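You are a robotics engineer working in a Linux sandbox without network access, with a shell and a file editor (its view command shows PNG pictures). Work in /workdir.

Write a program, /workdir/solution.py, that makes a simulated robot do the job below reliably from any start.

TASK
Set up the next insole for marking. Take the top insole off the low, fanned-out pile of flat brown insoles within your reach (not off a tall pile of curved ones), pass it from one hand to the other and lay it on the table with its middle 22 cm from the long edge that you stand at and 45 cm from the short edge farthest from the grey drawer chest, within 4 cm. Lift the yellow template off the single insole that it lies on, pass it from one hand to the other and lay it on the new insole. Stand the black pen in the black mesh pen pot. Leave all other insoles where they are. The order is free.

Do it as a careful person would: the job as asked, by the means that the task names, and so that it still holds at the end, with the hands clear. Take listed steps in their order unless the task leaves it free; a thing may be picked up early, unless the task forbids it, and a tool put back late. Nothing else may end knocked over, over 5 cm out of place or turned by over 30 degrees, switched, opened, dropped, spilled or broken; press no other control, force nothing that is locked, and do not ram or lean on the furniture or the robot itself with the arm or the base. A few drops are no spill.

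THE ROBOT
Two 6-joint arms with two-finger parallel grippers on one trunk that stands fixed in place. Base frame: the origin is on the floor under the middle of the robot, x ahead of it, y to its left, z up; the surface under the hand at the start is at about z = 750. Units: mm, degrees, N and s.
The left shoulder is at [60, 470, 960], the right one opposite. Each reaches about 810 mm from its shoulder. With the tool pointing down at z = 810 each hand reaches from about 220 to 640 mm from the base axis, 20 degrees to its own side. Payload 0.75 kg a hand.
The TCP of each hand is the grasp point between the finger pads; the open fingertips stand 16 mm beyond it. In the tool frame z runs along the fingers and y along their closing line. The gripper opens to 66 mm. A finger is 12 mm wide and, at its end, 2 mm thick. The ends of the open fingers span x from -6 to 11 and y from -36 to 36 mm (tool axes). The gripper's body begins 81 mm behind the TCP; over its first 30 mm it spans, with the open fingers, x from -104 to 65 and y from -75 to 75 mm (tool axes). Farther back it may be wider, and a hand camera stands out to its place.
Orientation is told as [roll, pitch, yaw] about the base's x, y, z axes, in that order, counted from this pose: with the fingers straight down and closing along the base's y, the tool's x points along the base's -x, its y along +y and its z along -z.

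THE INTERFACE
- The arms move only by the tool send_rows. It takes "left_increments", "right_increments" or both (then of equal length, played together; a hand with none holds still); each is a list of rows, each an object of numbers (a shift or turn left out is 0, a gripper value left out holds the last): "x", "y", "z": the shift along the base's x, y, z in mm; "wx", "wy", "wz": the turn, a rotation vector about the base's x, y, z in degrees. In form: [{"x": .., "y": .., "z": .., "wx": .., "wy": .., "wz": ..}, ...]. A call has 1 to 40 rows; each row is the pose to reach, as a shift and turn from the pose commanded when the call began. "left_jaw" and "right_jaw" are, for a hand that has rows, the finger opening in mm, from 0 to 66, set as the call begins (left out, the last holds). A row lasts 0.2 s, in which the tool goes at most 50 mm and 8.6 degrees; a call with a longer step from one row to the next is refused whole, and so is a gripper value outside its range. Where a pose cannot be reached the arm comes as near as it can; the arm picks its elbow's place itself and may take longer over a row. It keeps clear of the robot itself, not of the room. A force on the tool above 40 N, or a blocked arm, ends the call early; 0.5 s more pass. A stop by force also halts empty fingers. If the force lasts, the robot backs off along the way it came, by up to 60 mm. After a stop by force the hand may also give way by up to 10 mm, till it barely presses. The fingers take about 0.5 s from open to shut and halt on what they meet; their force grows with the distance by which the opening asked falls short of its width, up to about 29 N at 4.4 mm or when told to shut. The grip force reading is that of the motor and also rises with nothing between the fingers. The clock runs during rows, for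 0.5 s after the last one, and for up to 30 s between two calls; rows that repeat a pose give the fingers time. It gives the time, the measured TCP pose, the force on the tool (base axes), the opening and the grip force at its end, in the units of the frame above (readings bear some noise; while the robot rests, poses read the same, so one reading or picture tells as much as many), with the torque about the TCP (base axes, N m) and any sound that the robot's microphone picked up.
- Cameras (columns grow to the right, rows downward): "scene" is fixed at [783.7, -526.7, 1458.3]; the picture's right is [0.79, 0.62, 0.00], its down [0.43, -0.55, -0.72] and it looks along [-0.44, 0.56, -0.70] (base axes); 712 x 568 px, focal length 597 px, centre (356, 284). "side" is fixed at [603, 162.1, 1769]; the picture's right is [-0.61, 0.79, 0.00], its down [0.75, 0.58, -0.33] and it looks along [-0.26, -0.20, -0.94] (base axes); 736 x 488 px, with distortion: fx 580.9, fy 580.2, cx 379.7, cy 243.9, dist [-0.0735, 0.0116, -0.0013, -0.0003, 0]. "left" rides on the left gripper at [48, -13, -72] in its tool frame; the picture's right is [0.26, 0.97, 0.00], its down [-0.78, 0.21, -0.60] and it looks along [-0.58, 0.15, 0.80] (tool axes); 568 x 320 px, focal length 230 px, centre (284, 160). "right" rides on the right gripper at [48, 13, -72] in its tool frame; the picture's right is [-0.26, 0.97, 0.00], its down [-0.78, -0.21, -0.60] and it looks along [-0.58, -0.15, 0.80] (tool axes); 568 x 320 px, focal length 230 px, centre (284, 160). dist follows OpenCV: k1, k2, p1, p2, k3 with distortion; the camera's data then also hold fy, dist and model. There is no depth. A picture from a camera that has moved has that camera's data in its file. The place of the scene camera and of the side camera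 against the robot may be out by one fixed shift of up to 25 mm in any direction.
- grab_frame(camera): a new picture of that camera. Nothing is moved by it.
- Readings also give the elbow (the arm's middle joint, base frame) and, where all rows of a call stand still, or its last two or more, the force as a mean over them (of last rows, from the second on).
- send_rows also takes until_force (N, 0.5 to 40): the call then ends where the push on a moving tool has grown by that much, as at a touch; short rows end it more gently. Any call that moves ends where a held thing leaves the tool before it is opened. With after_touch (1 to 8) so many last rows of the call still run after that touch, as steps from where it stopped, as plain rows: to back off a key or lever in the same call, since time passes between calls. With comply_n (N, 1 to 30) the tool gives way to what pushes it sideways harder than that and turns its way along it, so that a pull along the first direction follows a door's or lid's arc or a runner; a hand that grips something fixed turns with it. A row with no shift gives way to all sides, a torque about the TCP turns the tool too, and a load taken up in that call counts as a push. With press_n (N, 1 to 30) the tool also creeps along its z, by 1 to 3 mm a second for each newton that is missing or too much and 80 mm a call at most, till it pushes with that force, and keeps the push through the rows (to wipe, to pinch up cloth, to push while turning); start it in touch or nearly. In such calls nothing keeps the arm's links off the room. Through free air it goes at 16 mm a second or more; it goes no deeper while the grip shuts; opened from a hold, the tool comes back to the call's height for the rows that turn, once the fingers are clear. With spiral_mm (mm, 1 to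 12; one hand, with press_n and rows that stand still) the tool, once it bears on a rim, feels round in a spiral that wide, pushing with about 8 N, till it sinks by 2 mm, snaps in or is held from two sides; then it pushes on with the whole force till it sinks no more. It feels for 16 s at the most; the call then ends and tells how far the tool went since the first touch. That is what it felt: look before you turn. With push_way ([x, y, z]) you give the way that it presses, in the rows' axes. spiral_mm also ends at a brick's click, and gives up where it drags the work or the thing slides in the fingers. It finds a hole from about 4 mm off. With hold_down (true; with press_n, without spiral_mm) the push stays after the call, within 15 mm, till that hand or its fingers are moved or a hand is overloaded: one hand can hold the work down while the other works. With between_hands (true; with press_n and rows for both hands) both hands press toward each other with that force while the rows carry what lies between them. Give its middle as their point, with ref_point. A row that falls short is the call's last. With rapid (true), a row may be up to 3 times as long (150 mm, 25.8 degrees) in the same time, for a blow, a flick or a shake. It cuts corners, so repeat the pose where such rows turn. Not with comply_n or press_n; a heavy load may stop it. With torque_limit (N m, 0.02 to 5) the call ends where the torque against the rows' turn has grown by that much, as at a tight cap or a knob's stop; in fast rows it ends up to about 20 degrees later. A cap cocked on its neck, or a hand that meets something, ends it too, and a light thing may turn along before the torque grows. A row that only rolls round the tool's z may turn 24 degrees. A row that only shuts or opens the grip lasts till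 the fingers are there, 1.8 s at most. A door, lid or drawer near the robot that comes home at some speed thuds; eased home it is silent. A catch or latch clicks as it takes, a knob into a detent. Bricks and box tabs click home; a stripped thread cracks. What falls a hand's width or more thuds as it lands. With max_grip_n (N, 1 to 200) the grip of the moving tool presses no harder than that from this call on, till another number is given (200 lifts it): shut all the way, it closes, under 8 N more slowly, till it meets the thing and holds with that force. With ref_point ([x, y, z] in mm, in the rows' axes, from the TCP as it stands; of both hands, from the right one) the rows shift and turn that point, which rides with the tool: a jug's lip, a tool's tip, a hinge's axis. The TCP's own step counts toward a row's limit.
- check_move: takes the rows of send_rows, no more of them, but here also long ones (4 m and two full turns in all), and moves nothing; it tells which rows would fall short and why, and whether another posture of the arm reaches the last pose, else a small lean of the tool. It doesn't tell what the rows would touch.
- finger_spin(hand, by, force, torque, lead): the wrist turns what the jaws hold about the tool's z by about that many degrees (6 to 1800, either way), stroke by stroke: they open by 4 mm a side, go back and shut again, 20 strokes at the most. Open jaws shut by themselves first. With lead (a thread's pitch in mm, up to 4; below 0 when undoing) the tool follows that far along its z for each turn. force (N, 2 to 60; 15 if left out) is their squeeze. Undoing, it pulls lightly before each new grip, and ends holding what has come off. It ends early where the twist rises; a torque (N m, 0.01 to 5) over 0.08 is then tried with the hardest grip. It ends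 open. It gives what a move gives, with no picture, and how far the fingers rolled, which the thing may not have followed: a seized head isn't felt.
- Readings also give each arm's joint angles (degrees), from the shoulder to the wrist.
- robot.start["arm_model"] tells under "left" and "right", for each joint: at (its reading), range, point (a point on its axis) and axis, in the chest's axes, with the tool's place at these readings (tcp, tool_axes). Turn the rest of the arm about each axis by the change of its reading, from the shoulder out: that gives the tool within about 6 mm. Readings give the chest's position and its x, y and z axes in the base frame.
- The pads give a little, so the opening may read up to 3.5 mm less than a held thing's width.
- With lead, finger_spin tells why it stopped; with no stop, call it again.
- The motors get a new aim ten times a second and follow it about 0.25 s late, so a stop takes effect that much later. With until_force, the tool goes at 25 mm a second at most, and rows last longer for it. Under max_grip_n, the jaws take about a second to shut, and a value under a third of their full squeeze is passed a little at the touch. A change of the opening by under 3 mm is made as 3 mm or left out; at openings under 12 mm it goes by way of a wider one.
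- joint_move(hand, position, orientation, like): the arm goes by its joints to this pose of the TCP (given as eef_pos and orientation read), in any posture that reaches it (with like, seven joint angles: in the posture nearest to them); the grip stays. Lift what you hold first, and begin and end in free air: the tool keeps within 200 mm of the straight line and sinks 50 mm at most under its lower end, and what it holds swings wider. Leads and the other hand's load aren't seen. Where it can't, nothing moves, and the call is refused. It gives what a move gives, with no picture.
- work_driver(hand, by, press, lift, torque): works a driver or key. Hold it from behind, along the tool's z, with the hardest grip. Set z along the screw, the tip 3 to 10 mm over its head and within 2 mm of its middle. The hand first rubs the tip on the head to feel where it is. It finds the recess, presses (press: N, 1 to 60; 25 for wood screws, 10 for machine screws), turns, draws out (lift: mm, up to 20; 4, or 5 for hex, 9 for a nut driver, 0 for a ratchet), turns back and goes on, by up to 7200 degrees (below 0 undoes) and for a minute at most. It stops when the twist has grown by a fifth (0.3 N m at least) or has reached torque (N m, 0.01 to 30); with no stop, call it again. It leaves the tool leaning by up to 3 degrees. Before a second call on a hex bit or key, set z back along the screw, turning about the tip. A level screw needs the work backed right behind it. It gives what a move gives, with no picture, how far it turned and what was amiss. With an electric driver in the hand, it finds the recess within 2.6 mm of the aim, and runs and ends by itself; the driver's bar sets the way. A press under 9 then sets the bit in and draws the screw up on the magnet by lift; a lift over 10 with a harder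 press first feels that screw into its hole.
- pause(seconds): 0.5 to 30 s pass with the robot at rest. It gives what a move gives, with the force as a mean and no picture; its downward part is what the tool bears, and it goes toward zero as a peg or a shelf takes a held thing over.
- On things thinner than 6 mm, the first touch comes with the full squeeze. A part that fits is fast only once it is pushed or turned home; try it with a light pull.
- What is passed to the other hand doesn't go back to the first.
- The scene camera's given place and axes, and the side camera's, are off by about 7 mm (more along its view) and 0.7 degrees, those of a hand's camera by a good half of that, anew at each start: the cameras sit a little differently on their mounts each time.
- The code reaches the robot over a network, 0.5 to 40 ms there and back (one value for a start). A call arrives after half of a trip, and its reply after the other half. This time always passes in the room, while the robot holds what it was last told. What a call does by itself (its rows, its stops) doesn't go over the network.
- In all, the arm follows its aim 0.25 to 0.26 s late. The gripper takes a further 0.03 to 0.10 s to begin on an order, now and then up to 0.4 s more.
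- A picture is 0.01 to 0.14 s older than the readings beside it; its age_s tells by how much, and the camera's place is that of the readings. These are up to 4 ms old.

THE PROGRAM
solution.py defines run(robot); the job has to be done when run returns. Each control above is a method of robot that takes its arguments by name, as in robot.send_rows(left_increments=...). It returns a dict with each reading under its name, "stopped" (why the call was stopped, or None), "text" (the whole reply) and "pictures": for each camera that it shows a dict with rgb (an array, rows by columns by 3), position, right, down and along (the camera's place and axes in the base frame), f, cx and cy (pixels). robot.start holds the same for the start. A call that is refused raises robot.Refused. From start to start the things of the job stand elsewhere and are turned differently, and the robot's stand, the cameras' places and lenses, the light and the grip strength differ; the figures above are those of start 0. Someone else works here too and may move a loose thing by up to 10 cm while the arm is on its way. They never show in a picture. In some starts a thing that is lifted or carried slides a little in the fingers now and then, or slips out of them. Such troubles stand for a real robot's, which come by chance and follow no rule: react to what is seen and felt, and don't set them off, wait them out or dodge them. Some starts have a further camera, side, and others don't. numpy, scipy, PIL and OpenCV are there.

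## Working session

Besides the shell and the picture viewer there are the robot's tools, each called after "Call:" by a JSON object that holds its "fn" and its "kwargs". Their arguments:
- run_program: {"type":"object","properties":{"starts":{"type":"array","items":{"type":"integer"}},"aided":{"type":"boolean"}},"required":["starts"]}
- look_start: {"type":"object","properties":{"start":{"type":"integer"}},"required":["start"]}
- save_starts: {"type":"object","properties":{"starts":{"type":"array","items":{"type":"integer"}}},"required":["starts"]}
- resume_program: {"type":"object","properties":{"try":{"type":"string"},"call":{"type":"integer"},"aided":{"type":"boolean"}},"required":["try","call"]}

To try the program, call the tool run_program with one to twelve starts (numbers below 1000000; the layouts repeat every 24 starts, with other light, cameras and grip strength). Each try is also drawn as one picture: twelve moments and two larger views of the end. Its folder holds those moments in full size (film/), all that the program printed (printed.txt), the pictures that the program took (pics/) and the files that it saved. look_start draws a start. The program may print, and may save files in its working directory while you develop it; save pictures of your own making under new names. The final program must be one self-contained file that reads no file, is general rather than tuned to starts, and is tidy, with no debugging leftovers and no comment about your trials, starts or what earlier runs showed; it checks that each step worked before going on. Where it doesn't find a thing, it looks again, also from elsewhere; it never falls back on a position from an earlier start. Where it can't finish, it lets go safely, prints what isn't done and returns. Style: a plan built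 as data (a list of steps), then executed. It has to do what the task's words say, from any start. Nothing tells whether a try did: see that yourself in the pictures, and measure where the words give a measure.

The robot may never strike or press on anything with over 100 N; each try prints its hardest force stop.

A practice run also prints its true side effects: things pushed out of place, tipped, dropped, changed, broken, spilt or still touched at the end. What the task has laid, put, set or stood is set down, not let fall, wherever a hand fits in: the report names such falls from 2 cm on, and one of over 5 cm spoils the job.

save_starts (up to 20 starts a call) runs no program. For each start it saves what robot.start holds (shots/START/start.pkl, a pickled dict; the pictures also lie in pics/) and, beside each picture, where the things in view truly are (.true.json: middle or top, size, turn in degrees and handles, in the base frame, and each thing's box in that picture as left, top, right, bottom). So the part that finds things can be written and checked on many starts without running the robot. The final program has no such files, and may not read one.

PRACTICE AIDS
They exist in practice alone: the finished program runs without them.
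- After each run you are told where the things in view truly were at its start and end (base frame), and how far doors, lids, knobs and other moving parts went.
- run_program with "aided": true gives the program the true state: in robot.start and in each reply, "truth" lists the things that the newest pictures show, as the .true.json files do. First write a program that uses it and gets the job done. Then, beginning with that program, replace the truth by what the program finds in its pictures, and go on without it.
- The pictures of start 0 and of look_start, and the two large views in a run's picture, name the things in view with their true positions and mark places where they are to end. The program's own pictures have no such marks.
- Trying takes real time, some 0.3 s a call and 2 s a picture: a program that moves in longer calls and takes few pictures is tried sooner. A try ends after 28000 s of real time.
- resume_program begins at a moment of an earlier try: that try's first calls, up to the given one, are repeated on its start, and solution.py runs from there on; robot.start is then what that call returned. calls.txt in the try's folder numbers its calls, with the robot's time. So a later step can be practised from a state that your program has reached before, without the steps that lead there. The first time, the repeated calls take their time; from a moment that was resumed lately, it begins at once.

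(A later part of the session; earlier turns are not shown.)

```bash
cd /workdir/dev && ls && cat build.sh && wc -l p*.py dbg.py && cat p1_geometry.py p2_picture.py
```

```text
ba.py
ba2.py
ba3.py
build.sh
c1.py
calib.py
calib2.py
cams.pkl
cams2.pkl
common.py
conv.py
dbg.py
e1.py
e2.py
e3.py
fingers.py
g1.py
g2.py
g3.py
g4.py
g5.py
h1.py
h2.py
h3.py
h4.py
j1.pkl
j1.py
j2.pkl
j2.py
j3.py
k1.py
k2.py
k3.py
k4.py
l1.py
lg.sh
m1.py
m2.py
m3.py
m4.py
mix.py
old4.txt
old4b.txt
old5.txt
old5b.txt
p1_geometry.py
p2_picture.py
p3_shape.py
p3b_models.py
p4_arm.py
p5_job.py
pen1.py
q1.py
q2.py
r1.py
rt.py
run020.py
shape1.py
shape2.py
shapefit.py
shapes.pkl
shelf.py
show.py
showv.py
sm.py
t1.py
t2.py
t3.py
t4.py
t5.py
v1.py
x0.py
x1.py
x2.py
x3.py
x4.py
x5.py
x6.py
x7.py
xlib.py
z1.py
z2.py
#!/bin/bash
cd /workdir/dev
if [ "$1" = final ]; then cat p[0-9]*.py > ../solution.py; else cat p[0-9]*.py $1 dbg.py > ../solution.py; fi
python3 -m py_compile ../solution.py && rm -rf ../__pycache__
   96 p1_geometry.py
  143 p2_picture.py
  111 p3_shape.py
   54 p3b_models.py
  218 p4_arm.py
  600 p5_job.py
   22 pen1.py
   84 dbg.py
 1328 total
import contextlib
import copy
import itertools
from collections import Counter, namedtuple
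from dataclasses import dataclass

import cv2
import numpy as np
from scipy import ndimage
from scipy.interpolate import CubicSpline
from scipy.spatial.transform import Rotation

# Lengths are in mm and angles in degrees. A pose is a 4 x 4 matrix, in the base frame unless said otherwise.


# ---------------------------------------------------------------- poses

def pose(shift=(0, 0, 0), turn=(0, 0, 0)):
    """The pose with this position and this rotation vector."""
    result = np.eye(4)
    result[:3, :3] = cv2.Rodrigues(np.radians(np.asarray(turn, float)))[0]
    result[:3, 3] = shift
    return result


def shifted(x=0.0, y=0.0, z=0.0):
    return pose((x, y, z))


def turned(x=0.0, y=0.0, z=0.0):
    return pose(turn=(x, y, z))


def inverse(frame):
    result = np.eye(4)
    result[:3, :3] = frame[:3, :3].T
    result[:3, 3] = -frame[:3, :3].T @ frame[:3, 3]
    return result


def apply(frame, points):
    return np.asarray(points, float) @ frame[:3, :3].T + frame[:3, 3]


def turn_of(frame):
    return np.degrees(Rotation.from_matrix(frame[:3, :3]).as_rotvec())


def difference(start, end):
    """The shift and the turn, in base axes, that lead from one pose to another."""
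    return np.r_[end[:3, 3] - start[:3, 3], turn_of(end @ inverse(start))]


def moved(frame, step):
    """The pose after a shift and a turn about its own origin, both in base axes."""
    result = pose(turn=step[3:]) @ frame
    result[:3, 3] = frame[:3, 3] + step[:3]
    return result


def heading(frame):
    return np.degrees(np.arctan2(frame[1, 0], frame[0, 0]))


def level(position, yaw):
    return pose(position, (0, 0, yaw))


def levelled(frame):
    return level(frame[:3, 3], heading(frame))


def raised(frame, height):
    return shifted(z=height) @ frame


def apart(one, other):
    """The distance between two poses as seen from above."""
    return length(one[:2, 3] - other[:2, 3])


def wrapped(angle):
    return (angle + 180.0) % 360.0 - 180.0


def length(vector):
    return np.linalg.norm(vector, axis=-1)


def unit(vector):
    return vector / (length(vector)[..., None] + 1e-12)


def ramp(value, zero, one):
    return np.clip((value - zero) / (one - zero), 0.0, 1.0)


# ---------------------------------------------------------------- pictures

def camera_pose(data):
    frame = np.eye(4)
    axes = np.array([data["right"], data["down"], data["along"]], float).T
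    frame[:3, :3] = Rotation.from_matrix(axes).as_matrix()
    frame[:3, 3] = data["position"]
    return frame


class Picture:
    """An undistorted picture and the pose of the camera that took it."""

    def __init__(self, data):
        self.focal = np.array([data["f"], data.get("fy", data["f"])], float)
        self.centre = np.array([data["cx"], data["cy"]], float)
        self.pose = camera_pose(data)
        rgb = np.ascontiguousarray(data["rgb"], np.uint8)
        if data.get("dist") is not None:
            matrix = np.array([[self.focal[0], 0, self.centre[0]], [0, self.focal[1], self.centre[1]], [0, 0, 1]])
            rgb = cv2.undistort(rgb, matrix, np.array(data["dist"], float))
        self.rgb = cv2.GaussianBlur(rgb.astype(np.float32), (0, 0), 0.6)
        self.usable = np.ones(rgb.shape[:2], np.uint8)

    @property
    def eye(self):
        return self.pose[:3, 3]

    def project(self, points):
        local = apply(inverse(self.pose), points)
        return local[..., :2] / np.maximum(local[..., 2:], 1.0) * self.focal + self.centre

    def rays(self, pixels):
        flat = (np.asarray(pixels, float) - self.centre) / self.focal
        return unit(np.concatenate([flat, np.ones_like(flat[..., :1])], -1) @ self.pose[:3, :3].T)

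    def on_plane(self, pixels, height):
        rays = self.rays(pixels)
        return self.eye + rays * ((height - self.eye[2]) / rays[..., 2:])

    def sample(self, pixels, layer=None):
        """The values at these pixels (an array of rows by columns by 2); zero outside the picture."""
        pixels = np.clip(pixels, -9999, 9999).astype(np.float32)
        return cv2.remap(self.rgb if layer is None else layer, pixels, None, cv2.INTER_LINEAR)

    def shows(self, pixels):
        return self.sample(pixels, np.pad(self.usable[1:-1, 1:-1], 1).astype(np.float32)) > 0.99


def hues(rgb):
    """The logarithms of red over green and of green over blue, which shade leaves alone."""
    logs = np.log(rgb + 4.0)
    return logs[..., 0] - logs[..., 1], logs[..., 1] - logs[..., 2]


def yellow(rgb):
    red, green = hues(rgb)
    plain = ramp(green, 0.42, 0.58) * ramp(red, 0.50, 0.38) * ramp(rgb[..., 0], 70, 105)
    glaring = ramp(rgb[..., 0], 215, 240) * ramp(green - red, 0.12, 0.22) * ramp(green, 0.16, 0.26)
    return np.maximum(plain, glaring)


def brown(rgb):
    red, green = hues(rgb)
    return (ramp(red + green, 0.20, 0.36) * ramp(green, 0.62, 0.50) * ramp(red - green, 0.30, 0.18)
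            * ramp(rgb[..., 0], 30, 50) * ramp(np.minimum(green - red, (rgb[..., 0] - 200) / 180), 0.22, 0.12))


def grey(rgb):
    red, green = hues(rgb)
    return ramp(np.abs(red + green - 0.05), 0.34, 0.24)


def black(rgb):
    return ramp(rgb.max(-1), 85, 50)


def tabletop(rgb):
    """The table and the flat things on it."""
    return np.maximum(ramp(rgb[..., 2], 45, 72), yellow(rgb) * ramp(rgb[..., 0], 140, 170))


def dark(rgb):
    """What is not as light as the bare table near it."""
    light = rgb.mean(-1) * grey(rgb)
    table = cv2.dilate(cv2.medianBlur(light.astype(np.uint8), 9), np.ones((17, 17)))
    return ramp(light / np.maximum(table, 70), 0.82, 0.60)


def find_edges(picture, pixels, normals, reach, colour):
    """Looks along each outward normal for the place where this colour ends.

    Gives the distances in pixels and, from 0 to 1, how clear each edge is."""
    spacing, side = 0.5, 5
    half = int(reach / spacing)
    steps = np.arange(-half - side, half + side + 1) * spacing
    path = pixels[:, None] + normals[:, None] * steps[:, None]
    rgb, shown = picture.sample(path), picture.shows(path)
    match = colour(rgb)
    inner, outer, middle = slice(0, -2 * side), slice(2 * side, None), slice(side, -side)
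    change = rgb[:, outer] - rgb[:, inner]
    slope = np.maximum((np.gradient(rgb, axis=1)[:, middle] * unit(change)).sum(-1), 0)
    clarity = match[:, inner] * (1 - match[:, outer]) * shown[:, inner] * shown[:, outer] * ramp(length(change), 8, 35)
    score = slope / (length(change) + 30) * clarity * np.exp(-0.5 * (steps[middle] / (reach + 1)) ** 2)
    rows, best = np.arange(len(pixels)), np.clip(score.argmax(1), 1, 2 * half - 1)
    before, peak, after = (slope[rows, best + k] for k in (-1, 0, 1))
    fraction = np.clip(0.5 * (before - after) / np.minimum(before - 2 * peak + after, -1e-6), -1, 1)
    return steps[middle][best] + fraction * spacing, clarity[rows, best] * (score[rows, best] > 0.03)


def find_ridges(picture, pixels, across, along, reach):
    """Looks for the middle of a light band; across and along are the pixels that one mm makes at each place.

    Gives the distances in mm and, from 0 to 1, how clear each band is."""
    spacing, side = 0.25, 12
    half = int(reach / spacing)
    steps = np.arange(-half - side, half + side + 1) * spacing
    path = pixels[:, None] + across[:, None] * steps[:, None]
    light = sum(np.log(picture.sample(path + along[:, None] * k).sum(-1) + 12) for k in (-3, -1, 1, 3)) / 4
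    light = ndimage.gaussian_filter1d(light, 0.7 / spacing, axis=1)
    height = light[:, side:-side] - (light[:, :-2 * side] + light[:, 2 * side:]) / 2
    rows = np.arange(len(pixels))
    best = (height * np.exp(-0.5 * (steps[side:-side] / (reach + 1)) ** 2)).argmax(1)
    inside = (best > 0) & (best < 2 * half) & picture.shows(path).all(1)
    return steps[side:-side][best], ramp(height[rows, best], 0.01, 0.08) * inside


def adjusted(picture, frame, guess, spread, points, normals, gaps, weights):
    """One least-squares step that moves a thing's points onto the edges found for them.

    spread tells how far (three shifts, three turns) the pose may be from the guess."""
    seen = picture.project(apply(frame, points))
    slopes = np.array([((picture.project(apply(moved(frame, step), points)) - seen) * normals).sum(1)
                       for step in 0.01 * np.eye(6)]).T / 0.01
    pull = np.asarray(spread, float) ** -2
    system = (slopes.T * weights) @ slopes + np.diag(pull)
    return moved(frame, np.linalg.solve(system, slopes.T @ (gaps * weights) + pull * difference(frame, guess)))


def trust(gaps, reach):
    """Weights that let far edges count little."""
    return 1 / (1 + (gaps / max(0.6, reach / 2.5)) ** 2) ** 2 / max(0.7, reach / 2) ** 2
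```

```bash
cd /workdir/dev && cat p3_shape.py p3b_models.py p4_arm.py
```

```text
# ---------------------------------------------------------------- flat things, found by their outline

class Outline:
    """The rim of a thing in its own frame: its length along x, z up from the plane that it rests on.

    It has one or more parts, all of which must be seen. A part is a list of stretches, and a stretch is
    (rounding of the edge, half height of its wall, points counterclockwise)."""

    def __init__(self, colour, parts, grain, yaws=range(-180, 180, 6), band=None):
        self.colour, self.grain, self.yaws, self.band = colour, grain, yaws, band
        points, tangents, traits = [], [], []
        for part, stretches in enumerate(parts):
            for rounding, wall, corners in stretches:
                run = np.r_[0, np.cumsum(length(np.diff(corners, axis=0)))]
                curve = CubicSpline(run, corners, bc_type="periodic" if corners[0] == corners[-1] else "natural")
                at = np.linspace(2, run[-1] - 2, max(2, int(run[-1] / 4)))
                points.append(curve(at))
                tangents.append(unit(curve(at, 1)))
                traits += [(part, rounding, wall)] * len(at)
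        self.points, self.tangents = np.vstack(points), np.vstack(tangents)
        self.part, self.rounding, self.wall = np.array(traits).T
        self.normals = unit(np.cross(self.tangents, (0, 0, 1)))

    def scaled(self, factors):
        """The outline of the same thing, squashed or stretched along its axes."""
        other = copy.copy(self)
        other.points, other.tangents = self.points * factors, unit(self.tangents * factors)
        other.normals = unit(np.cross(other.tangents, (0, 0, 1)))
        return other

    def stencil(self, part, yaw):
        """A filter for maps of the table that answers where this part of the rim has the colour inside it."""
        half = int(length(self.points[:, :2]).max() / self.grain) + 4
        kernel = np.zeros((2 * half + 1,) * 2, np.float32)
        points, normals = self.points[self.part == part], self.normals[self.part == part]
        for offset, weight in ((-1.1, 1), (1.6, -1)):
            cells = apply(turned(z=yaw), points / self.grain + offset * normals)[:, :2].round().astype(int)
            np.add.at(kernel, tuple(cells.T + half), weight / len(points))
        return kernel

    def search(self, picture, middle, radius, count):
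        """The likeliest poses of the thing, lying level within a radius of a point and at its height, with scores."""
        extent = radius + length(self.points[:, :2]).max() + 10
        axes = [np.arange(max(middle[0] - extent, 100), middle[0] + extent, self.grain),
                np.arange(middle[1] - extent, middle[1] + extent, self.grain), [middle[2]]]
        ground = np.stack(np.meshgrid(*axes, indexing="ij"), -1)[:, :, 0]
        maps = {}
        for part in np.unique(self.part):
            pixels = picture.project(ground + (0, 0, self.points[self.part == part, 2].mean()))
            maps[part] = np.float32((self.colour(picture.sample(pixels)) - 0.5) * picture.shows(pixels))
        near, peaks, found = length(ground - middle) < radius, [], []
        for yaw in self.yaws:
            score = near * np.min([cv2.filter2D(layer, -1, self.stencil(part, yaw), borderType=cv2.BORDER_CONSTANT)
                                   for part, layer in maps.items()], 0)
            tops = (score > 0.12) & (score == cv2.dilate(score, np.ones((9, 9))))
            peaks += sorted(zip(score[tops], map(tuple, ground[tops]), [yaw] * tops.sum()))[-count:]
        for score, place, yaw in sorted(peaks, reverse=True):
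            frame = level(place, yaw)
            if len(found) < count and all(length(difference(frame, other)) > 25 for other, _ in found):
                found.append((frame, score))
        return found

    def silhouette(self, picture, frame):
        """The points of the rim that form its edge in the picture, their pixels, and the outward normals there."""
        eye = apply(inverse(frame), picture.eye)
        outward = unit(np.cross(self.tangents, eye - self.points))
        outward *= np.sign(eye[2] - self.points[:, 2:])
        rim = self.points + (outward - self.normals) * self.rounding[:, None]
        rim[:, 2] += self.wall * np.clip(8 * outward[:, 2], -1, 1)
        pixels = picture.project(apply(frame, rim))
        along = unit(picture.project(apply(frame, rim + self.tangents)) - pixels)
        normals = np.c_[along[:, 1], -along[:, 0]]
        side = ((picture.project(apply(frame, rim + outward)) - pixels) * normals).sum(1)
        return rim, pixels, normals * np.sign(side)[:, None]

    def measure(self, picture, frame, reach):
        """The rim's points, their normals in the picture, the gaps to the edges found, and how clear these are.

        Where the rim lies on something of its own colour, the light band along it stands in for its edge."""
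        points, pixels, normals = self.silhouette(picture, frame)
        gaps, clarity = find_edges(picture, pixels, normals, reach, self.colour)
        if self.band is not None and reach <= 3:
            band = self.points - self.normals * self.band[0] + (0, 0, self.band[1])
            middle, across, along = (picture.project(apply(frame, band + k)) for k in (0, self.normals, self.tangents))
            across, along = across - middle, along - middle
            offsets, light = find_ridges(picture, middle, across, along, reach)
            backed = self.colour(picture.sample(pixels[:, None] + 4 * normals[:, None]))[:, 0] > 0.5
            use = backed & (clarity < 0.3)
            points[use], clarity[use] = band[use], 0.6 * light[use]
            gaps[use] = (offsets * (across * normals).sum(1))[use]
        return points, normals, gaps, clarity

    def refined(self, picture, frame, guess, spread, reaches):
        """The pose that the edges lead to from a first one, and the share of the rim in view that bears it out."""
        for reach in reaches:
            points, normals, gaps, clarity = self.measure(picture, frame, reach)
            frame = adjusted(picture, frame, guess, spread, points, normals, gaps, clarity * trust(gaps, reach))
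        points, _, gaps, clarity = self.measure(picture, frame, 2)
        shown = picture.shows(picture.project(apply(frame, points))[None])
        return frame, (ramp(clarity, 0.05, 0.25) * ramp(np.abs(gaps), 1.8, 0.8)).sum() / max(shown.sum(), 0.4 * len(points))

    def fit(self, picture, guess, shift=6.0, turn=1.5):
        """The best pose near a guess that may be out by about this shift and turn, and how well it fits."""
        spread = np.r_[np.broadcast_to(shift, 3), np.broadcast_to(turn, 3)]
        fine = (4, 3, 3, 2, 2)
        rough, _ = self.refined(picture, guess, guess, spread, (30, 24, 18, 12, 8, 6))
        ray = unit(rough[:3, 3] - picture.eye)
        starts = [guess] + [shifted(*ray * k) @ rough for k in (0, -4, 4, -8, 8, -14, 14)]
        return max((self.refined(picture, start, guess, spread, fine) for start in starts),
                   key=lambda found: found[1] - 0.04 * length((found[0][:3, 3] - guess[:3, 3]) / spread[:3]))


INSOLE_RIM = [
    (127.0, 3.7), (122.4, 20.1), (109.2, 32.8), (90.5, 42.8), (66.5, 46.3), (41.4, 43.5), (21.6, 35.9), (3.8, 28.8),
    (-13.6, 25.2), (-31.0, 25.2), (-53.5, 27.9), (-76.0, 30.1), (-93.6, 29.5), (-111.0, 23.7), (-121.9, 12.2),
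    (-125.2, -0.1), (-123.2, -10.9), (-114.4, -23.3), (-98.4, -31.0), (-78.5, -33.3), (-56.0, -32.9), (-31.0, -33.0),
    (-8.6, -34.7), (11.4, -38.9), (31.4, -43.6), (54.0, -45.8), (77.0, -43.4), (97.6, -36.1), (113.4, -24.6),
    (122.7, -10.9), (127.0, 3.7)]


def arch(x):
    """The height of the middle of an insole's edge over the plane that it rests on."""
    return 3.0 + 5.0 * np.sin(np.pi * ramp(x, -127, 35)) ** 2


INSOLE = Outline(brown, [[(2.2, 0.67, [(x, y, arch(x)) for x, y in INSOLE_RIM])]], grain=4, band=(3.3, 2.7))
TEMPLATE = Outline(yellow, [[
    (0.8, 0, [(59.7, -37.1, 9.5), (73.5, -37.1, 9.0), (90.0, -32.3, 9.4), (102.5, -25.4, 9.5), (111.8, -14.3, 9.5),
              (114.8, 1.4, 9.4), (110.0, 17.0, 9.1), (100.3, 27.6, 8.9), (91.4, 33.2, 8.2)]),
    (0.8, 0, [(91.1, 33.2, 9.1), (90.5, 43.2, 8.7)]),
    (1.0, 2.8, [(89.9, 44.7, 4.3), (71.0, 49.6, 2.9), (47.7, 50.6, 4.0)]),
    (0.8, 0, [(47.2, 48.9, 8.1), (47.3, 40.2, 8.4)]),
    (0.8, 0, [(46.6, 40.3, 8.3), (29.5, 35.6, 8.2), (10.1, 27.7, 8.8), (-9.4, 21.7, 9.6), (-26.8, 20.0, 10.2),
              (-43.4, 20.5, 10.3)]),
    (0.8, 0, [(-44.0, 20.3, 11.4), (-44.5, 36.5, 11.0)]),
    (1.0, 2.8, [(-45.2, 37.6, 6.8), (-65.0, 37.2, 6.5)]),
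    (0.8, 0, [(-65.1, 35.7, 10.3), (-64.9, 21.4, 10.8)]),
    (0.8, 0, [(-65.6, 21.5, 8.5), (-84.7, 21.7, 8.6), (-99.6, 20.2, 7.3), (-110.9, 12.2, 7.0), (-114.0, -1.2, 6.9),
              (-108.2, -13.4, 7.3), (-95.9, -18.8, 7.8), (-79.8, -18.9, 9.0)]),
    (0.8, 0, [(-79.8, -19.9, 8.8), (-79.2, -34.4, 9.4)]),
    (1.0, 2.4, [(-77.9, -35.6, 4.7), (-51.4, -33.9, 4.4)]),
    (0.8, 0, [(-52.6, -32.0, 10.2), (-52.9, -17.7, 10.0)]),
    (0.8, 0, [(-51.2, -16.9, 10.4), (-28.8, -14.7, 10.4), (-8.6, -15.3, 9.5), (6.7, -18.8, 9.0), (16.4, -23.0, 9.0)]),
    (0.8, 0, [(15.9, -24.2, 7.7), (17.2, -33.6, 8.5)]),
    (1.0, 2.8, [(18.8, -36.8, 3.9), (39.4, -44.9, 3.6), (60.4, -49.6, 3.7)]),
    (0.8, 0, [(59.4, -47.0, 8.7), (58.7, -37.5, 8.5)])]], grain=4)


def pen_side(side):
    """One side of the pen's dark cap, label, grip and cone, with the ends of the first two."""
    flanks = [(4.9, -75, 4.9, -64, 4.9), (4.5, -56, 4.5, -27, 4.5), (5.2, 22, 5.2, 56, 5.2), (2.5, 56, 5.0, 72, 1.0)]
    ends = [(-75, 4.9), (-56, 4.5), (22, 5.2)] if side > 0 else [(-64, 4.9), (-27, 4.5)]
    return ([(rounding, 0, [(x1, side * y1, 5), (x0, side * y0, 5)][::side]) for rounding, x0, y0, x1, y1 in flanks]
            + [(0, 2, [(x, side * y, 5), (x, -side * y, 5)]) for x, y in ends])


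def circle(radius, height):
    return [(radius * np.cos(k * np.pi / 8), radius * np.sin(k * np.pi / 8), height) for k in [*range(16), 0]]


PEN = Outline(dark, [pen_side(1), pen_side(-1)], grain=2.5, yaws=range(-180, 180, 4))
POT = Outline(dark, [[(1.8, 1.3, circle(40.5, 95))], [(1.0, 1.0, circle(41, 2))]], grain=2, yaws=[0])
CORNER = Outline(tabletop, [[(0, 0, [(0, -50, 0), (0, -250, 0)])], [(0, 0, [(250, 0, 0), (50, 0, 0)])]],
                 grain=5, yaws=range(-30, 31, 3))


# ---------------------------------------------------------------- the arms

DOWN = turned(y=180)
UPPER_ARM, FOREARM, HAND, ELBOW_SET = 305.9, 300.0, 199.7, 11.25
JOINT_LIMITS = np.array([(-175, -104, 2, -170, -105, -170), (175, 70, 178, 170, 124, 170)])
FRICTION = np.array([0.13, 1.2, 0.33, 0.08, 0.11, 0.05])
JOINT_ERRORS = np.array([1.5, 2.0, 3.5, 3.5, 5.0, 3.5])
TIP = np.array([4.5, 0.0, 16.0])


class Linkage:
    """The kinematics of one arm."""

    def __init__(self, name):
        self.side = 1 if name == "left" else -1
        self.shoulder = np.array([60.0, 470.0 * self.side, 960.0])
        self.home = level(self.shoulder, -15 * self.side) @ shifted(270, 0, 40) @ DOWN

    def forward(self, angles):
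        swing, lift, elbow, roll, bend, twist = angles
        return (pose(self.shoulder, (0, 0, -self.side * swing)) @ turned(y=lift + ELBOW_SET) @ shifted(z=UPPER_ARM)
                @ turned(y=elbow - ELBOW_SET) @ pose((0, 0, FOREARM), (0, 0, -self.side * roll)) @ turned(y=bend)
                @ pose((0, 0, HAND), (0, 0, -self.side * twist)))

    def slopes(self, angles, carried=np.eye(4)):
        """The shift and turn that one degree of each joint gives to a frame that the tool carries."""
        start = self.forward(angles) @ carried
        return np.array([difference(start, self.forward(angles + step) @ carried) for step in 0.01 * np.eye(6)]).T / 0.01

    def wrist(self, frame):
        return apply(frame, (0, 0, -HAND)) - self.shoulder

    def angles(self, frame):
        """The joint angles for a pose of the tool, with the elbow up and the wrist bent forward."""
        wrist = self.wrist(frame)
        span = np.clip(length(wrist), 50, UPPER_ARM + FOREARM - 0.01)
        azimuth, slope = np.degrees(np.arctan2([wrist[1], length(wrist[:2])], [wrist[0], wrist[2]]))
        upper, lower = (np.degrees(np.arccos((a * a + span * span - b * b) / (2 * a * span)))
                        for a, b in ((UPPER_ARM, FOREARM), (FOREARM, UPPER_ARM)))
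        rest = inverse(turned(z=azimuth) @ turned(y=slope + lower)) @ frame
        roll, twist = np.degrees(np.arctan2([-self.side * rest[1, 2], -self.side * rest[2, 1]], [rest[0, 2], -rest[2, 0]]))
        return np.array([-self.side * azimuth, slope - upper - ELBOW_SET, upper + lower + ELBOW_SET,
                         roll, np.degrees(np.arccos(np.clip(rest[2, 2], -1, 1))), twist])

    def room(self, frame):
        """By how many mm or degrees this pose stays clear of the arm's limits; below 0 it is out of reach."""
        angles = self.angles(frame)
        return min(598 - length(self.wrist(frame)), (angles - JOINT_LIMITS[0]).min(), (JOINT_LIMITS[1] - angles).min())

    def ease(self, frame):
        """The same for the range in which the arm moves well: not stretched, and with its wrist bent."""
        angles = self.angles(frame)
        return min(self.room(frame) - 8, 568 - length(self.wrist(frame)), 2 * (angles[4] - 20))


class Trouble(Exception):
    """A step did not come out as it should."""


def finger_lines(opening):
    """For each finger, the corners of its outline as the hand's camera sees it, in the tool frame."""
    corners = np.array([(14.15, 12.3, -8.5), (9.5, 0.3, 16.45), (-0.4, 0.0, 15.5), (-9.5, 2.5, -9.5)])
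    return [(corners + (0, opening / 2, 0)) * (1, side, 1) for side in (1, -1)]


class Arm(Linkage):
    """One arm with its gripper and its camera."""

    def __init__(self, robot, name):
        super().__init__(name)
        self.robot, self.name = robot, name
        self.read(robot.start)
        self.forget_command()
        # The joints' readings are out by a skew, which mostly turns the tool and hardly shifts it where it works.
        lever = self.slopes(self.angles(self.home @ shifted(-200, 0, 150)))[:3]
        self.skew, self.doubt = np.zeros(6), np.linalg.inv(np.diag(JOINT_ERRORS ** -2) + lever.T @ lever / 4)
        self.told_mount = inverse(self.told) @ camera_pose(robot.start["pictures"][name])
        self.mount, self.mount_share = self.told_mount, 0.0
        self.calibrate(Picture(robot.start["pictures"][name]))

    @property
    def pose(self):
        """Where the tool is: as the motors tell it, corrected by the skew."""
        return self.forward(self.angles(self.told) + self.skew)

    def trim(self, seen, true, spread):
        """Learns the skew from a thing seen whose pose is known to within a spread; gives the corrected sight."""
        carried, error = inverse(self.pose) @ seen, difference(seen, true)
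        slopes = self.slopes(self.angles(self.told) + self.skew, carried)
        self.doubt += np.diag((0.12 * JOINT_ERRORS) ** 2) * (0.2, 0.1, 0.1, 0.3, 0.3, 1)
        weights = np.linalg.inv(slopes @ self.doubt @ slopes.T + np.diag(np.square(spread)))
        if error @ weights @ error < 25:
            gain = self.doubt @ slopes.T @ weights
            self.skew, self.doubt = self.skew + gain @ error, self.doubt - gain @ slopes @ self.doubt
        return self.pose @ carried

    def read(self, reply):
        roll, pitch, yaw = reply[f"{self.name}_orientation"]
        self.told = level(reply[f"{self.name}_eef_pos"], yaw) @ turned(y=pitch) @ turned(x=roll) @ DOWN
        self.opening = reply[f"{self.name}_opening"]

    def forget_command(self):
        self.command, self.lead, self.pressing = self.angles(self.told), np.zeros(6), False

    def send(self, steps, jaw=None):
        options = {} if jaw is None else {f"{self.name}_jaw": float(jaw)}
        options[f"{self.name}_increments"] = [dict(zip(("x", "y", "z", "wx", "wy", "wz"), map(float, step)))
                                              for step in steps]
        reply = self.robot.send_rows(**options)
        self.read(reply)
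        if reply["stopped"]:
            self.forget_command()
            raise Trouble(f"the {self.name} arm was stopped: {reply['stopped']}")

    def play(self, commands, jaw=None):
        """Sends the way from the first of these sets of joint angles through the others, and rests at its end."""
        path = [self.forward(commands[0])]
        for command in commands[1:]:
            start, way = path[-1], difference(path[-1], self.forward(command))
            count = int(max(length(way[:3]) / 48, length(way[3:]) / 8)) + 1
            path += [moved(start, way * k / count) for k in range(1, count + 1)]
        path += path[-1:] * 2
        for first in range(0, len(path) - 1, 40):
            self.send([difference(path[first], frame) for frame in path[first + 1:first + 41]], jaw)
        self.command = commands[-1]

    def move(self, target, pace=30.0, jaw=None):
        """Goes straight to a pose, pace mm a row. Each joint is led by as much as its friction holds it back."""
        start, angles = self.pose, self.angles(self.told)
        if self.room(target) < min(self.room(start), 0) - 6:
            raise Trouble(f"the {self.name} hand cannot reach that far")
        lag = np.clip(self.command - angles, -FRICTION, FRICTION)
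        lead = np.clip(self.lead, lag - 0.8, lag + 0.8)
        commands, way = [self.command if self.pressing else angles + lead], difference(start, target)
        count = int(np.ceil(max(length(way[:3]) / pace, length(way[3:]) / min(5.0, pace / 4), 1)))
        for row in range(1, count + 1):
            wanted = self.angles(moved(start, way * row / count)) - self.skew
            turning = np.abs(wanted - angles) > 0.04
            lead = np.where(turning, FRICTION * np.sign(wanted - angles), lead)
            if row == 1:
                commands.append(angles + lead)
            angles = np.where(turning, wanted, angles)
            commands.append(angles + lead)
        self.play(commands, jaw)
        self.lead, self.pressing = lead, False
        if not self.is_at(target, 40):
            raise Trouble(f"the {self.name} hand has not got where it was sent")

    def is_at(self, target, within):
        error = difference(self.pose, target)
        return length(error[:3]) < within and length(error[3:]) < 0.5 + 0.4 * within

    def settle(self, target, within, pace=30.0):
        """Goes to a pose and corrects until the readings agree with it."""
        for _ in range(3):
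            if not self.is_at(target, within):
                self.move(target, pace)

    def touch_down(self, depth, step=4.0):
        """Sinks in steps till the tool is held up or has sunk by depth, and eases off; tells if it was held up."""
        heights = [self.told[2, 3]]
        self.move(raised(self.pose, -min(step, depth)), 5)
        heights.append(self.told[2, 3])
        while (rest := depth - heights[0] + heights[-1]) > 0.7 and (len(heights) < 3
                                                                    or heights[-3] - heights[-1] > 0.7 * step):
            self.pressing = True
            self.play([self.command, self.angles(raised(self.forward(self.command), -min(step, rest + 0.5)))])
            heights.append(self.told[2, 3])
        self.ease_off()
        return rest > 0.7

    def ease_off(self):
        """Takes the weight off what the tool has touched, without lifting the tool."""
        if self.pressing:
            angles = self.angles(self.told)
            self.lead = 0.4 * FRICTION * np.sign(self.angles(raised(self.told, 5)) - angles)
            self.play([self.command, angles + self.lead])
            self.pressing = False

    def set_jaw(self, opening):
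        self.send([np.zeros(6)] * 8, opening)

    def look(self):
        """A picture from the hand's camera, with its true place on the hand and without the fingers."""
        picture = Picture(self.robot.grab_frame(camera=self.name)["pictures"][self.name])
        self.told = picture.pose @ inverse(self.told_mount)
        if self.mount_share < 0.95 and self.opening > 60:
            self.calibrate(picture)
        picture.pose = self.pose @ self.mount
        for back, heel, toe, front in finger_lines(self.opening):
            corners = [heel + 2.9 * (back - heel), heel, toe, toe + 3.4 * (front - toe)]
            hull = cv2.convexHull(picture.project(apply(self.pose, corners)).round().astype(np.int32))
            cv2.fillConvexPoly(picture.usable, hull, 0)
            cv2.polylines(picture.usable, [hull], True, 0, 5)
        return picture

    def calibrate(self, picture):
        """Finds how the camera sits on the hand from where the dark fingers show against a lighter ground."""
        points, tangents = [], []
        for side, corners in zip((-1, 1), finger_lines(self.opening)):
            for start, end in zip(corners, corners[1:]):
                points += [start + (end - start) * share for share in np.linspace(0.1, 0.9, 10)]
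                tangents += [side * unit(end - start)] * 10
        points = np.array(points)
        for x, y in ((0, 0), (6, 6), (6, -6), (-6, 6), (-6, -6)):
            frame = self.told @ shifted(x, y)
            for reach in (20, 14, 8, 4, 3, 2, 2):
                pixels = picture.project(apply(frame, points))
                along = unit(picture.project(apply(frame, points + tangents)) - pixels)
                normals = np.c_[along[:, 1], -along[:, 0]]
                gaps, clarity = find_edges(picture, pixels, normals, reach, black)
                frame = adjusted(picture, frame, self.told, (4, 4, 4, 0.25, 0.25, 0.25), points, normals, gaps,
                                 clarity * trust(gaps, 2 * reach))
            share = np.mean((clarity > 0.3) & (np.abs(gaps) < 1))
            if share > self.mount_share:
                self.mount, self.mount_share = inverse(frame) @ picture.pose, share
```

```bash
cd /workdir/dev && sed -n 1,310p p5_job.py
```

```text
# ---------------------------------------------------------------- the job

TABLE = 750.0
MARKING_PLACE = (220.0, -450.0, 0.0)
POT_RADIUS, POT_HEIGHT, PEN_LENGTH = 41.0, 98.0, 150.0
SHELF_FRONT, SHELF_TOP = 180.0, 833.0
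SAFE_HEIGHT = TABLE + 165
ANY = 999.0


def grip(x, y, z, lean=0.0, roll=0.0):
    """The tool's pose in a thing's frame: fingertips at this point, pointing forward by lean and aside by roll."""
    return shifted(x, y, z) @ turned(x=roll) @ turned(y=-lean) @ DOWN @ shifted(*-TIP)


def box(*spans):
    axes = [np.linspace(low, high, int((high - low) / 30) + 2) for low, high in spans]
    return np.stack(np.meshgrid(*axes), -1).reshape(-1, 3)


GRIPPER_BODY = np.vstack([box((-20, 20), (-45, 45), (-60, -30)), box((-30, 26), (-78, 78), (-100, -68)),
                          box((45, 67), (-24, 24), (-95, -73)), box((-108, -55), (-22, 22), (-140, -92)),
                          box((-40, 40), (-40, 40), (-220, -100))])


def choose(options, room_of, purpose):
    """The first option that leaves room enough, or else the one that comes nearest to it."""
    best, most = None, -22
    for option in options:
        room = room_of(option)
        if room >= 0:
            return option
        if room > most:
            best, most = option, room
    if best is None:
        raise Trouble(f"there is no way to {purpose}")
    return best


# Where the fingertips go in a piece's frame, how deep they may and how deep they must get, and the hand's leans.
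Pinch = namedtuple("Pinch", "x y lowest highest leans roll", defaults=[0])


@dataclass(eq=False)
class Thing:
    """A thing of the job: how to look for it and to hold it, and what is known of it."""
    name: str
    outline: Outline
    heights: tuple          # at which it may lie, the likeliest first
    reach: float            # from the shoulder, within which it is looked for
    view: np.ndarray        # the tool's pose, in its frame, for a good look
    enough: float           # the share of its outline that proves it found
    plumb: float = ANY      # how nearly level it lies
    width: float = 0.0      # where the fingers take it
    held: tuple = ()        # the least and the most that the fingers open when they have it
    pinches: tuple = ()     # how it is picked up before it has changed hands, and after
    heel: tuple = ()        # where it is taken from the other hand
    frame: np.ndarray = None
    origin: np.ndarray = None
    in_hand: np.ndarray = None
    holder: Arm = None
    mishaps: int = 0        # since it was last gripped
    passed: bool = False
    placed: bool = False

    def fit(self, picture, guess, shift=6.0, turn=1.5):
        squeeze = np.clip(self.holder.opening / self.width, 0.5, 1) if self.holder and self.outline is INSOLE else 1
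        return self.outline.scaled((squeeze ** -0.11, squeeze, 1)).fit(picture, guess, shift, turn)

    def best_match(self, picture, lead):
        """The pose near a lead at which the outline fits a picture best, and how well."""
        matches = [match for height in self.heights
                   for match in self.outline.search(picture, np.r_[lead[:2, 3], height], 140, 2)]
        guesses = [lead] + [frame for frame, _ in sorted(matches, key=lambda match: -match[1])[:3]]
        if self.width:
            guesses += [guess @ turned(z=180) for guess in guesses[:2]]
        return max((self.fit(picture, guess, 15, 4) for guess in guesses), key=lambda match: match[1])


class Job:
    def __init__(self, robot):
        self.robot = robot
        self.left, self.right = Arm(robot, "left"), Arm(robot, "right")
        self.insole = Thing("insole", INSOLE, (790, 770, 810, 752), 640, grip(-95, 0, 150), 0.78, plumb=1.0,
                            width=61.5, held=(28, 46.5), heel=(-98, -1, -3),
                            pinches=(Pinch(-50, -2.5, 3, 6.3, [-5], 7.5), Pinch(-103, -1.5, -2, 7, [30, 38, 45])))
        self.template = Thing("template", TEMPLATE, (752, 772), 640, grip(-90, 0, 150), 0.7,
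                              width=35, held=(25, 44), heel=(-89, 1, 1),
                              pinches=(Pinch(-22, 2.7, 3, 9, [-5]), Pinch(-20, 2.7, 3, 13, [10, 22, 34, 45])))
        self.pen = Thing("pen", PEN, (750,), 700, grip(-85, 0, 150), 0.72, width=10, held=(4, 14))
        self.pot = Thing("pen pot", POT, (750,), 850, grip(-25, 0, 220), 0.5, plumb=1.2)
        self.corner = Thing("table's corner", CORNER, (750,), 640, grip(-10, -80, 170), 0.6, plumb=1.2)
        self.loose = self.pen, self.insole, self.template
        self.goal, self.pot_top = None, TABLE + POT_HEIGHT

    # ------------------------------------------------------------ choosing ways

    def pot_gap(self, points):
        if self.pot.frame is None:
            return np.inf
        beside = length(points[:, :2] - self.pot.frame[:2, 3]) - POT_RADIUS
        return np.maximum(beside, points[:, 2] - self.pot_top).min()

    def clearance(self, frame):
        """How far the gripper's body is from the table, the robot's shelf and the pen pot."""
        x, _, z = (points := apply(frame, GRIPPER_BODY)).T
        return min(z.min() - TABLE, np.maximum(x - SHELF_FRONT, z - SHELF_TOP).min(), self.pot_gap(points))

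    def room(self, arm, path):
        """The least room, in mm or degrees, that the arm has to spare on a way through these poses."""
        frames = path[:1]
        for start, end in zip(path, path[1:]):
            way = difference(start, end)
            count = int(max(length(way[:3]) / 30, length(way[3:]) / 12)) + 1
            frames += [moved(start, way * k / count) for k in range(1, count + 1)]
        if np.abs(np.diff([arm.angles(frame) for frame in frames], axis=0)).max(initial=0) > 90:
            return -ANY
        return min(min(arm.ease(frame), self.clearance(frame) - 12) for frame in frames)

    def room_for(self, arm, thing, spot, hold):
        """The room that there is to lay a thing on a spot, with the tool at this pose in its frame."""
        return min(self.room(arm, [raised(spot, 4) @ hold]), self.pot_gap(apply(spot, thing.outline.points)) - 25)

    def travel(self, arm, target, jaw=None):
        """Goes to a pose in free air, by a detour if the straight way is tight."""
        start = arm.pose
        ample = min(self.room(arm, [start]), self.room(arm, [target]), 0) - 6
        detours = ([], [raised(start, 60)], [raised(start, 60), raised(target, 60)], [arm.home])
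        for stop in max(detours, key=lambda stops: min(self.room(arm, [start, *stops, target]), ample)):
            arm.move(stop)
        arm.move(target, jaw=jaw)

    def park(self, arm):
        if not arm.is_at(arm.home, 25):
            self.travel(arm, arm.home)

    # ------------------------------------------------------------ finding things

    def check_camera(self, arm):
        """Shows the hand's camera its fingers against the table, till it is known how the camera sits."""
        for azimuth, radius in ((-45, 480), (-30, 520), (-60, 480), (-15, 450)):
            if arm.mount_share < 0.8:
                self.travel(arm, level(arm.shoulder, azimuth * arm.side) @ shifted(radius) @ DOWN, jaw=66)
                arm.look()
        if arm.mount_share < 0.5:
            raise Trouble(f"the {arm.name} camera does not show the fingers")

    def fixed_picture(self, name):
        return Picture(self.robot.grab_frame(camera=name)["pictures"][name])

    def leads(self, arm, thing):
        """Places to look for a thing: where it was last seen, where the fixed cameras show it, then all in reach."""
        if thing.frame is not None:
            yield thing.frame
        self.park(arm)
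        pictures = [self.fixed_picture(name) for name in ("side", "scene") if name in self.robot.start["pictures"]]
        heights = thing.heights[:1] if thing.origin is None else thing.heights
        found = [match for picture in pictures for height in heights
                 for match in thing.outline.search(picture, np.r_[arm.shoulder[:2], height], thing.reach, 3)]
        seen = []
        for frame, _ in sorted(found, key=lambda match: -match[1]):
            if len(seen) < 5 and all(apart(frame, other) > 50 for other in seen):
                seen.append(frame)
                yield frame
        for radius, azimuth in itertools.product((400, 600), (-55, -30, -5)):
            yield level(np.r_[arm.shoulder[:2], TABLE], azimuth * arm.side) @ shifted(radius)

    def vantage(self, arm, thing, frame):
        """A pose from which the hand's camera shows a thing well."""
        x, y = frame[:2, 3] - arm.shoulder[:2]
        azimuth = np.degrees(np.arctan2(y, x))
        along = wrapped(2 * (heading(frame) - azimuth)) / 2
        twist = wrapped(heading(arm.pose @ DOWN) - azimuth) if thing is self.pot else along
        views = (level(frame[:3, 3], azimuth) @ turned(y=-lean) @ turned(z=turn) @ thing.view
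                 for turn in (twist, 0) for lean in range(0, 51, 10))
        return choose((raised(view, max(0, SAFE_HEIGHT - view[2, 3])) for view in views),
                      lambda view: self.room(arm, [view]), f"look at the {thing.name}")

    def note(self, arm, thing, seen):
        """Takes a sight of a thing for its pose; one that lies level also tells how the hand is tilted."""
        thing.frame = arm.trim(seen, levelled(seen), (ANY, ANY, ANY, thing.plumb, thing.plumb, ANY))

    def find(self, arm, thing):
        """Looks at one lead after another, till a close look shows the thing."""
        if thing.holder:
            return
        self.park(self.left if arm is self.right else self.right)
        for lead in self.leads(arm, thing):
            for _ in range(3):
                try:
                    view = self.vantage(arm, thing, lead)
                except Trouble:
                    break
                self.travel(arm, view)
                frame, share = thing.best_match(arm.look(), lead)
                if share < 0.65 * thing.enough:
                    break
                if share > thing.enough and apart(frame, lead) < 45:
                    return self.note(arm, thing, frame)
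                lead = frame
        raise Trouble(f"the {thing.name} is not to be seen")

    def track(self, arm, thing, shift=6.0, turn=1.5):
        """Takes a new look at a thing that should be where it was last seen; gives the fingertips in its frame."""
        frame, share = thing.fit(arm.look(), thing.frame, shift, turn)
        if share < 0.35:
            raise Trouble(f"the {thing.name} is not where it was")
        thing.frame = frame
        return inverse(frame) @ arm.pose @ shifted(*TIP)

    def approach(self, arm, thing, relative, within, pace=30.0, turn=1.5):
        """Brings the hand to a pose in a thing's frame, by looking and correcting."""
        for _ in range(4):
            arm.move(thing.frame @ relative, pace)
            tips = self.track(arm, thing, 6, turn)
            if arm.is_at(thing.frame @ relative, within):
                break
        return tips

    def find_goal(self):
        """Measures the marking place off from the table's near corner on the left, along the table's edges."""
        if self.goal is not None:
            return
        arm, corner = self.left, self.corner
        self.park(self.right)
        self.check_camera(arm)
        self.find(arm, corner)
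        overview = self.fixed_picture("scene")
        for guess, _ in CORNER.search(overview, np.r_[corner.frame[:2, 3], TABLE], 70, 1):
            edges, share = CORNER.refined(overview, guess, guess, (10, 10, 1, 0.2, 0.2, 4), (6, 4, 3, 2, 2))
            if share > 0.45:
                true = level(corner.frame[:3, 3], heading(edges))
                corner.frame = arm.trim(corner.frame, true, (ANY, ANY, ANY, ANY, ANY, 0.5))
        eye = (arm.pose @ arm.mount)[:3, 3]
        ray = corner.frame[:3, 3] - eye
        self.goal = level(eye + ray * (TABLE - eye[2]) / ray[2], heading(corner.frame)) @ shifted(*MARKING_PLACE)

    # ------------------------------------------------------------ holding things

    def shut_on(self, arm, thing):
        arm.set_jaw(0)
        if not thing.held[0] < arm.opening < thing.held[1]:
            raise Trouble(f"the {arm.name} hand has not got the {thing.name} alone")
        thing.holder, thing.in_hand, thing.mishaps = arm, inverse(arm.pose) @ thing.frame, 0
        if thing.origin is None:
            thing.origin = thing.frame

    def check_hold(self, thing):
        if thing.holder.opening < 0.3 * thing.width:
            raise Trouble(f"the {thing.name} has slipped out")
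        thing.frame = thing.holder.pose @ thing.in_hand

    def carry(self, thing, target, pace=30.0):
        thing.holder.move(target @ inverse(thing.in_hand), pace)
        self.check_hold(thing)

    def bring(self, thing, spot, height):
        """Lifts a held thing to a height over a spot first, then takes it there."""
        self.carry(thing, raised(thing.frame, max(0, spot[2, 3] + height - 5 - thing.frame[2, 3])), 15)
        self.travel(thing.holder, raised(spot, height) @ inverse(thing.in_hand))
        self.check_hold(thing)

    def regard(self, piece):
        """Looks how a held piece sits in the fingers, and tells by how much its toe has tipped down.

        The hand is not to make up for much tipping: what the piece is set on levels it again."""
        arm = piece.holder
        picture = arm.look()
        hinge, expected = arm.pose @ shifted(*TIP) @ shifted(z=-7), arm.pose @ piece.in_hand

        def tipped(frame, angle):
            return hinge @ turned(y=angle) @ inverse(hinge) @ frame

        seen, share = max((piece.fit(picture, tipped(expected, angle), 5, 3) for angle in (0, 7, 14, 22, -7)),
                          key=lambda match: match[1])
        tip = difference(expected, seen)[3:] @ hinge[:3, 1]
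        if share > 0.6:
            piece.frame, piece.in_hand = seen, inverse(arm.pose) @ tipped(seen, np.clip(tip, -2, 2) - tip)
        return tip if share > 0.45 else 20

    def withdraw(self, arm):
        """Draws the open fingers back along their length, then up."""
        arm.move(arm.pose @ shifted(z=-50), 8)
        arm.move(raised(arm.pose, max(60, SAFE_HEIGHT - 40 - arm.pose[2, 3])))

    def let_go(self, thing, depth):
        """Lowers a thing till something bears it, and leaves it there."""
        arm = thing.holder
        borne = arm.touch_down(depth)
        self.check_hold(thing)
        if not borne:
            thing.mishaps += 1
            raise Trouble(f"nothing bears the {thing.name}")
        arm.set_jaw(min(66, thing.width + 35))
        thing.holder = None
        self.withdraw(arm)

    # ------------------------------------------------------------ the pen

    def stances(self, hold):
        """The tool's poses in which a pen that is held like this stands in the pot."""
        x, y = self.pot.frame[:2, 3] - self.right.shoulder[:2]
        azimuth = np.degrees(np.arctan2(y, x))
        end = 0 if hold[0, 3] < 0 else 180
        for tilt, turn in itertools.product((10, 18, 25), (140, 130, 150, 115, 100, -140, -125, -110)):
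            tip = level(self.pot.frame[:3, 3], azimuth + turn) @ shifted(0.45 * tilt, 0, 3)
            yield tip @ turned(y=90 - tilt) @ level((-PEN_LENGTH / 2, 0, -5), end) @ hold
```

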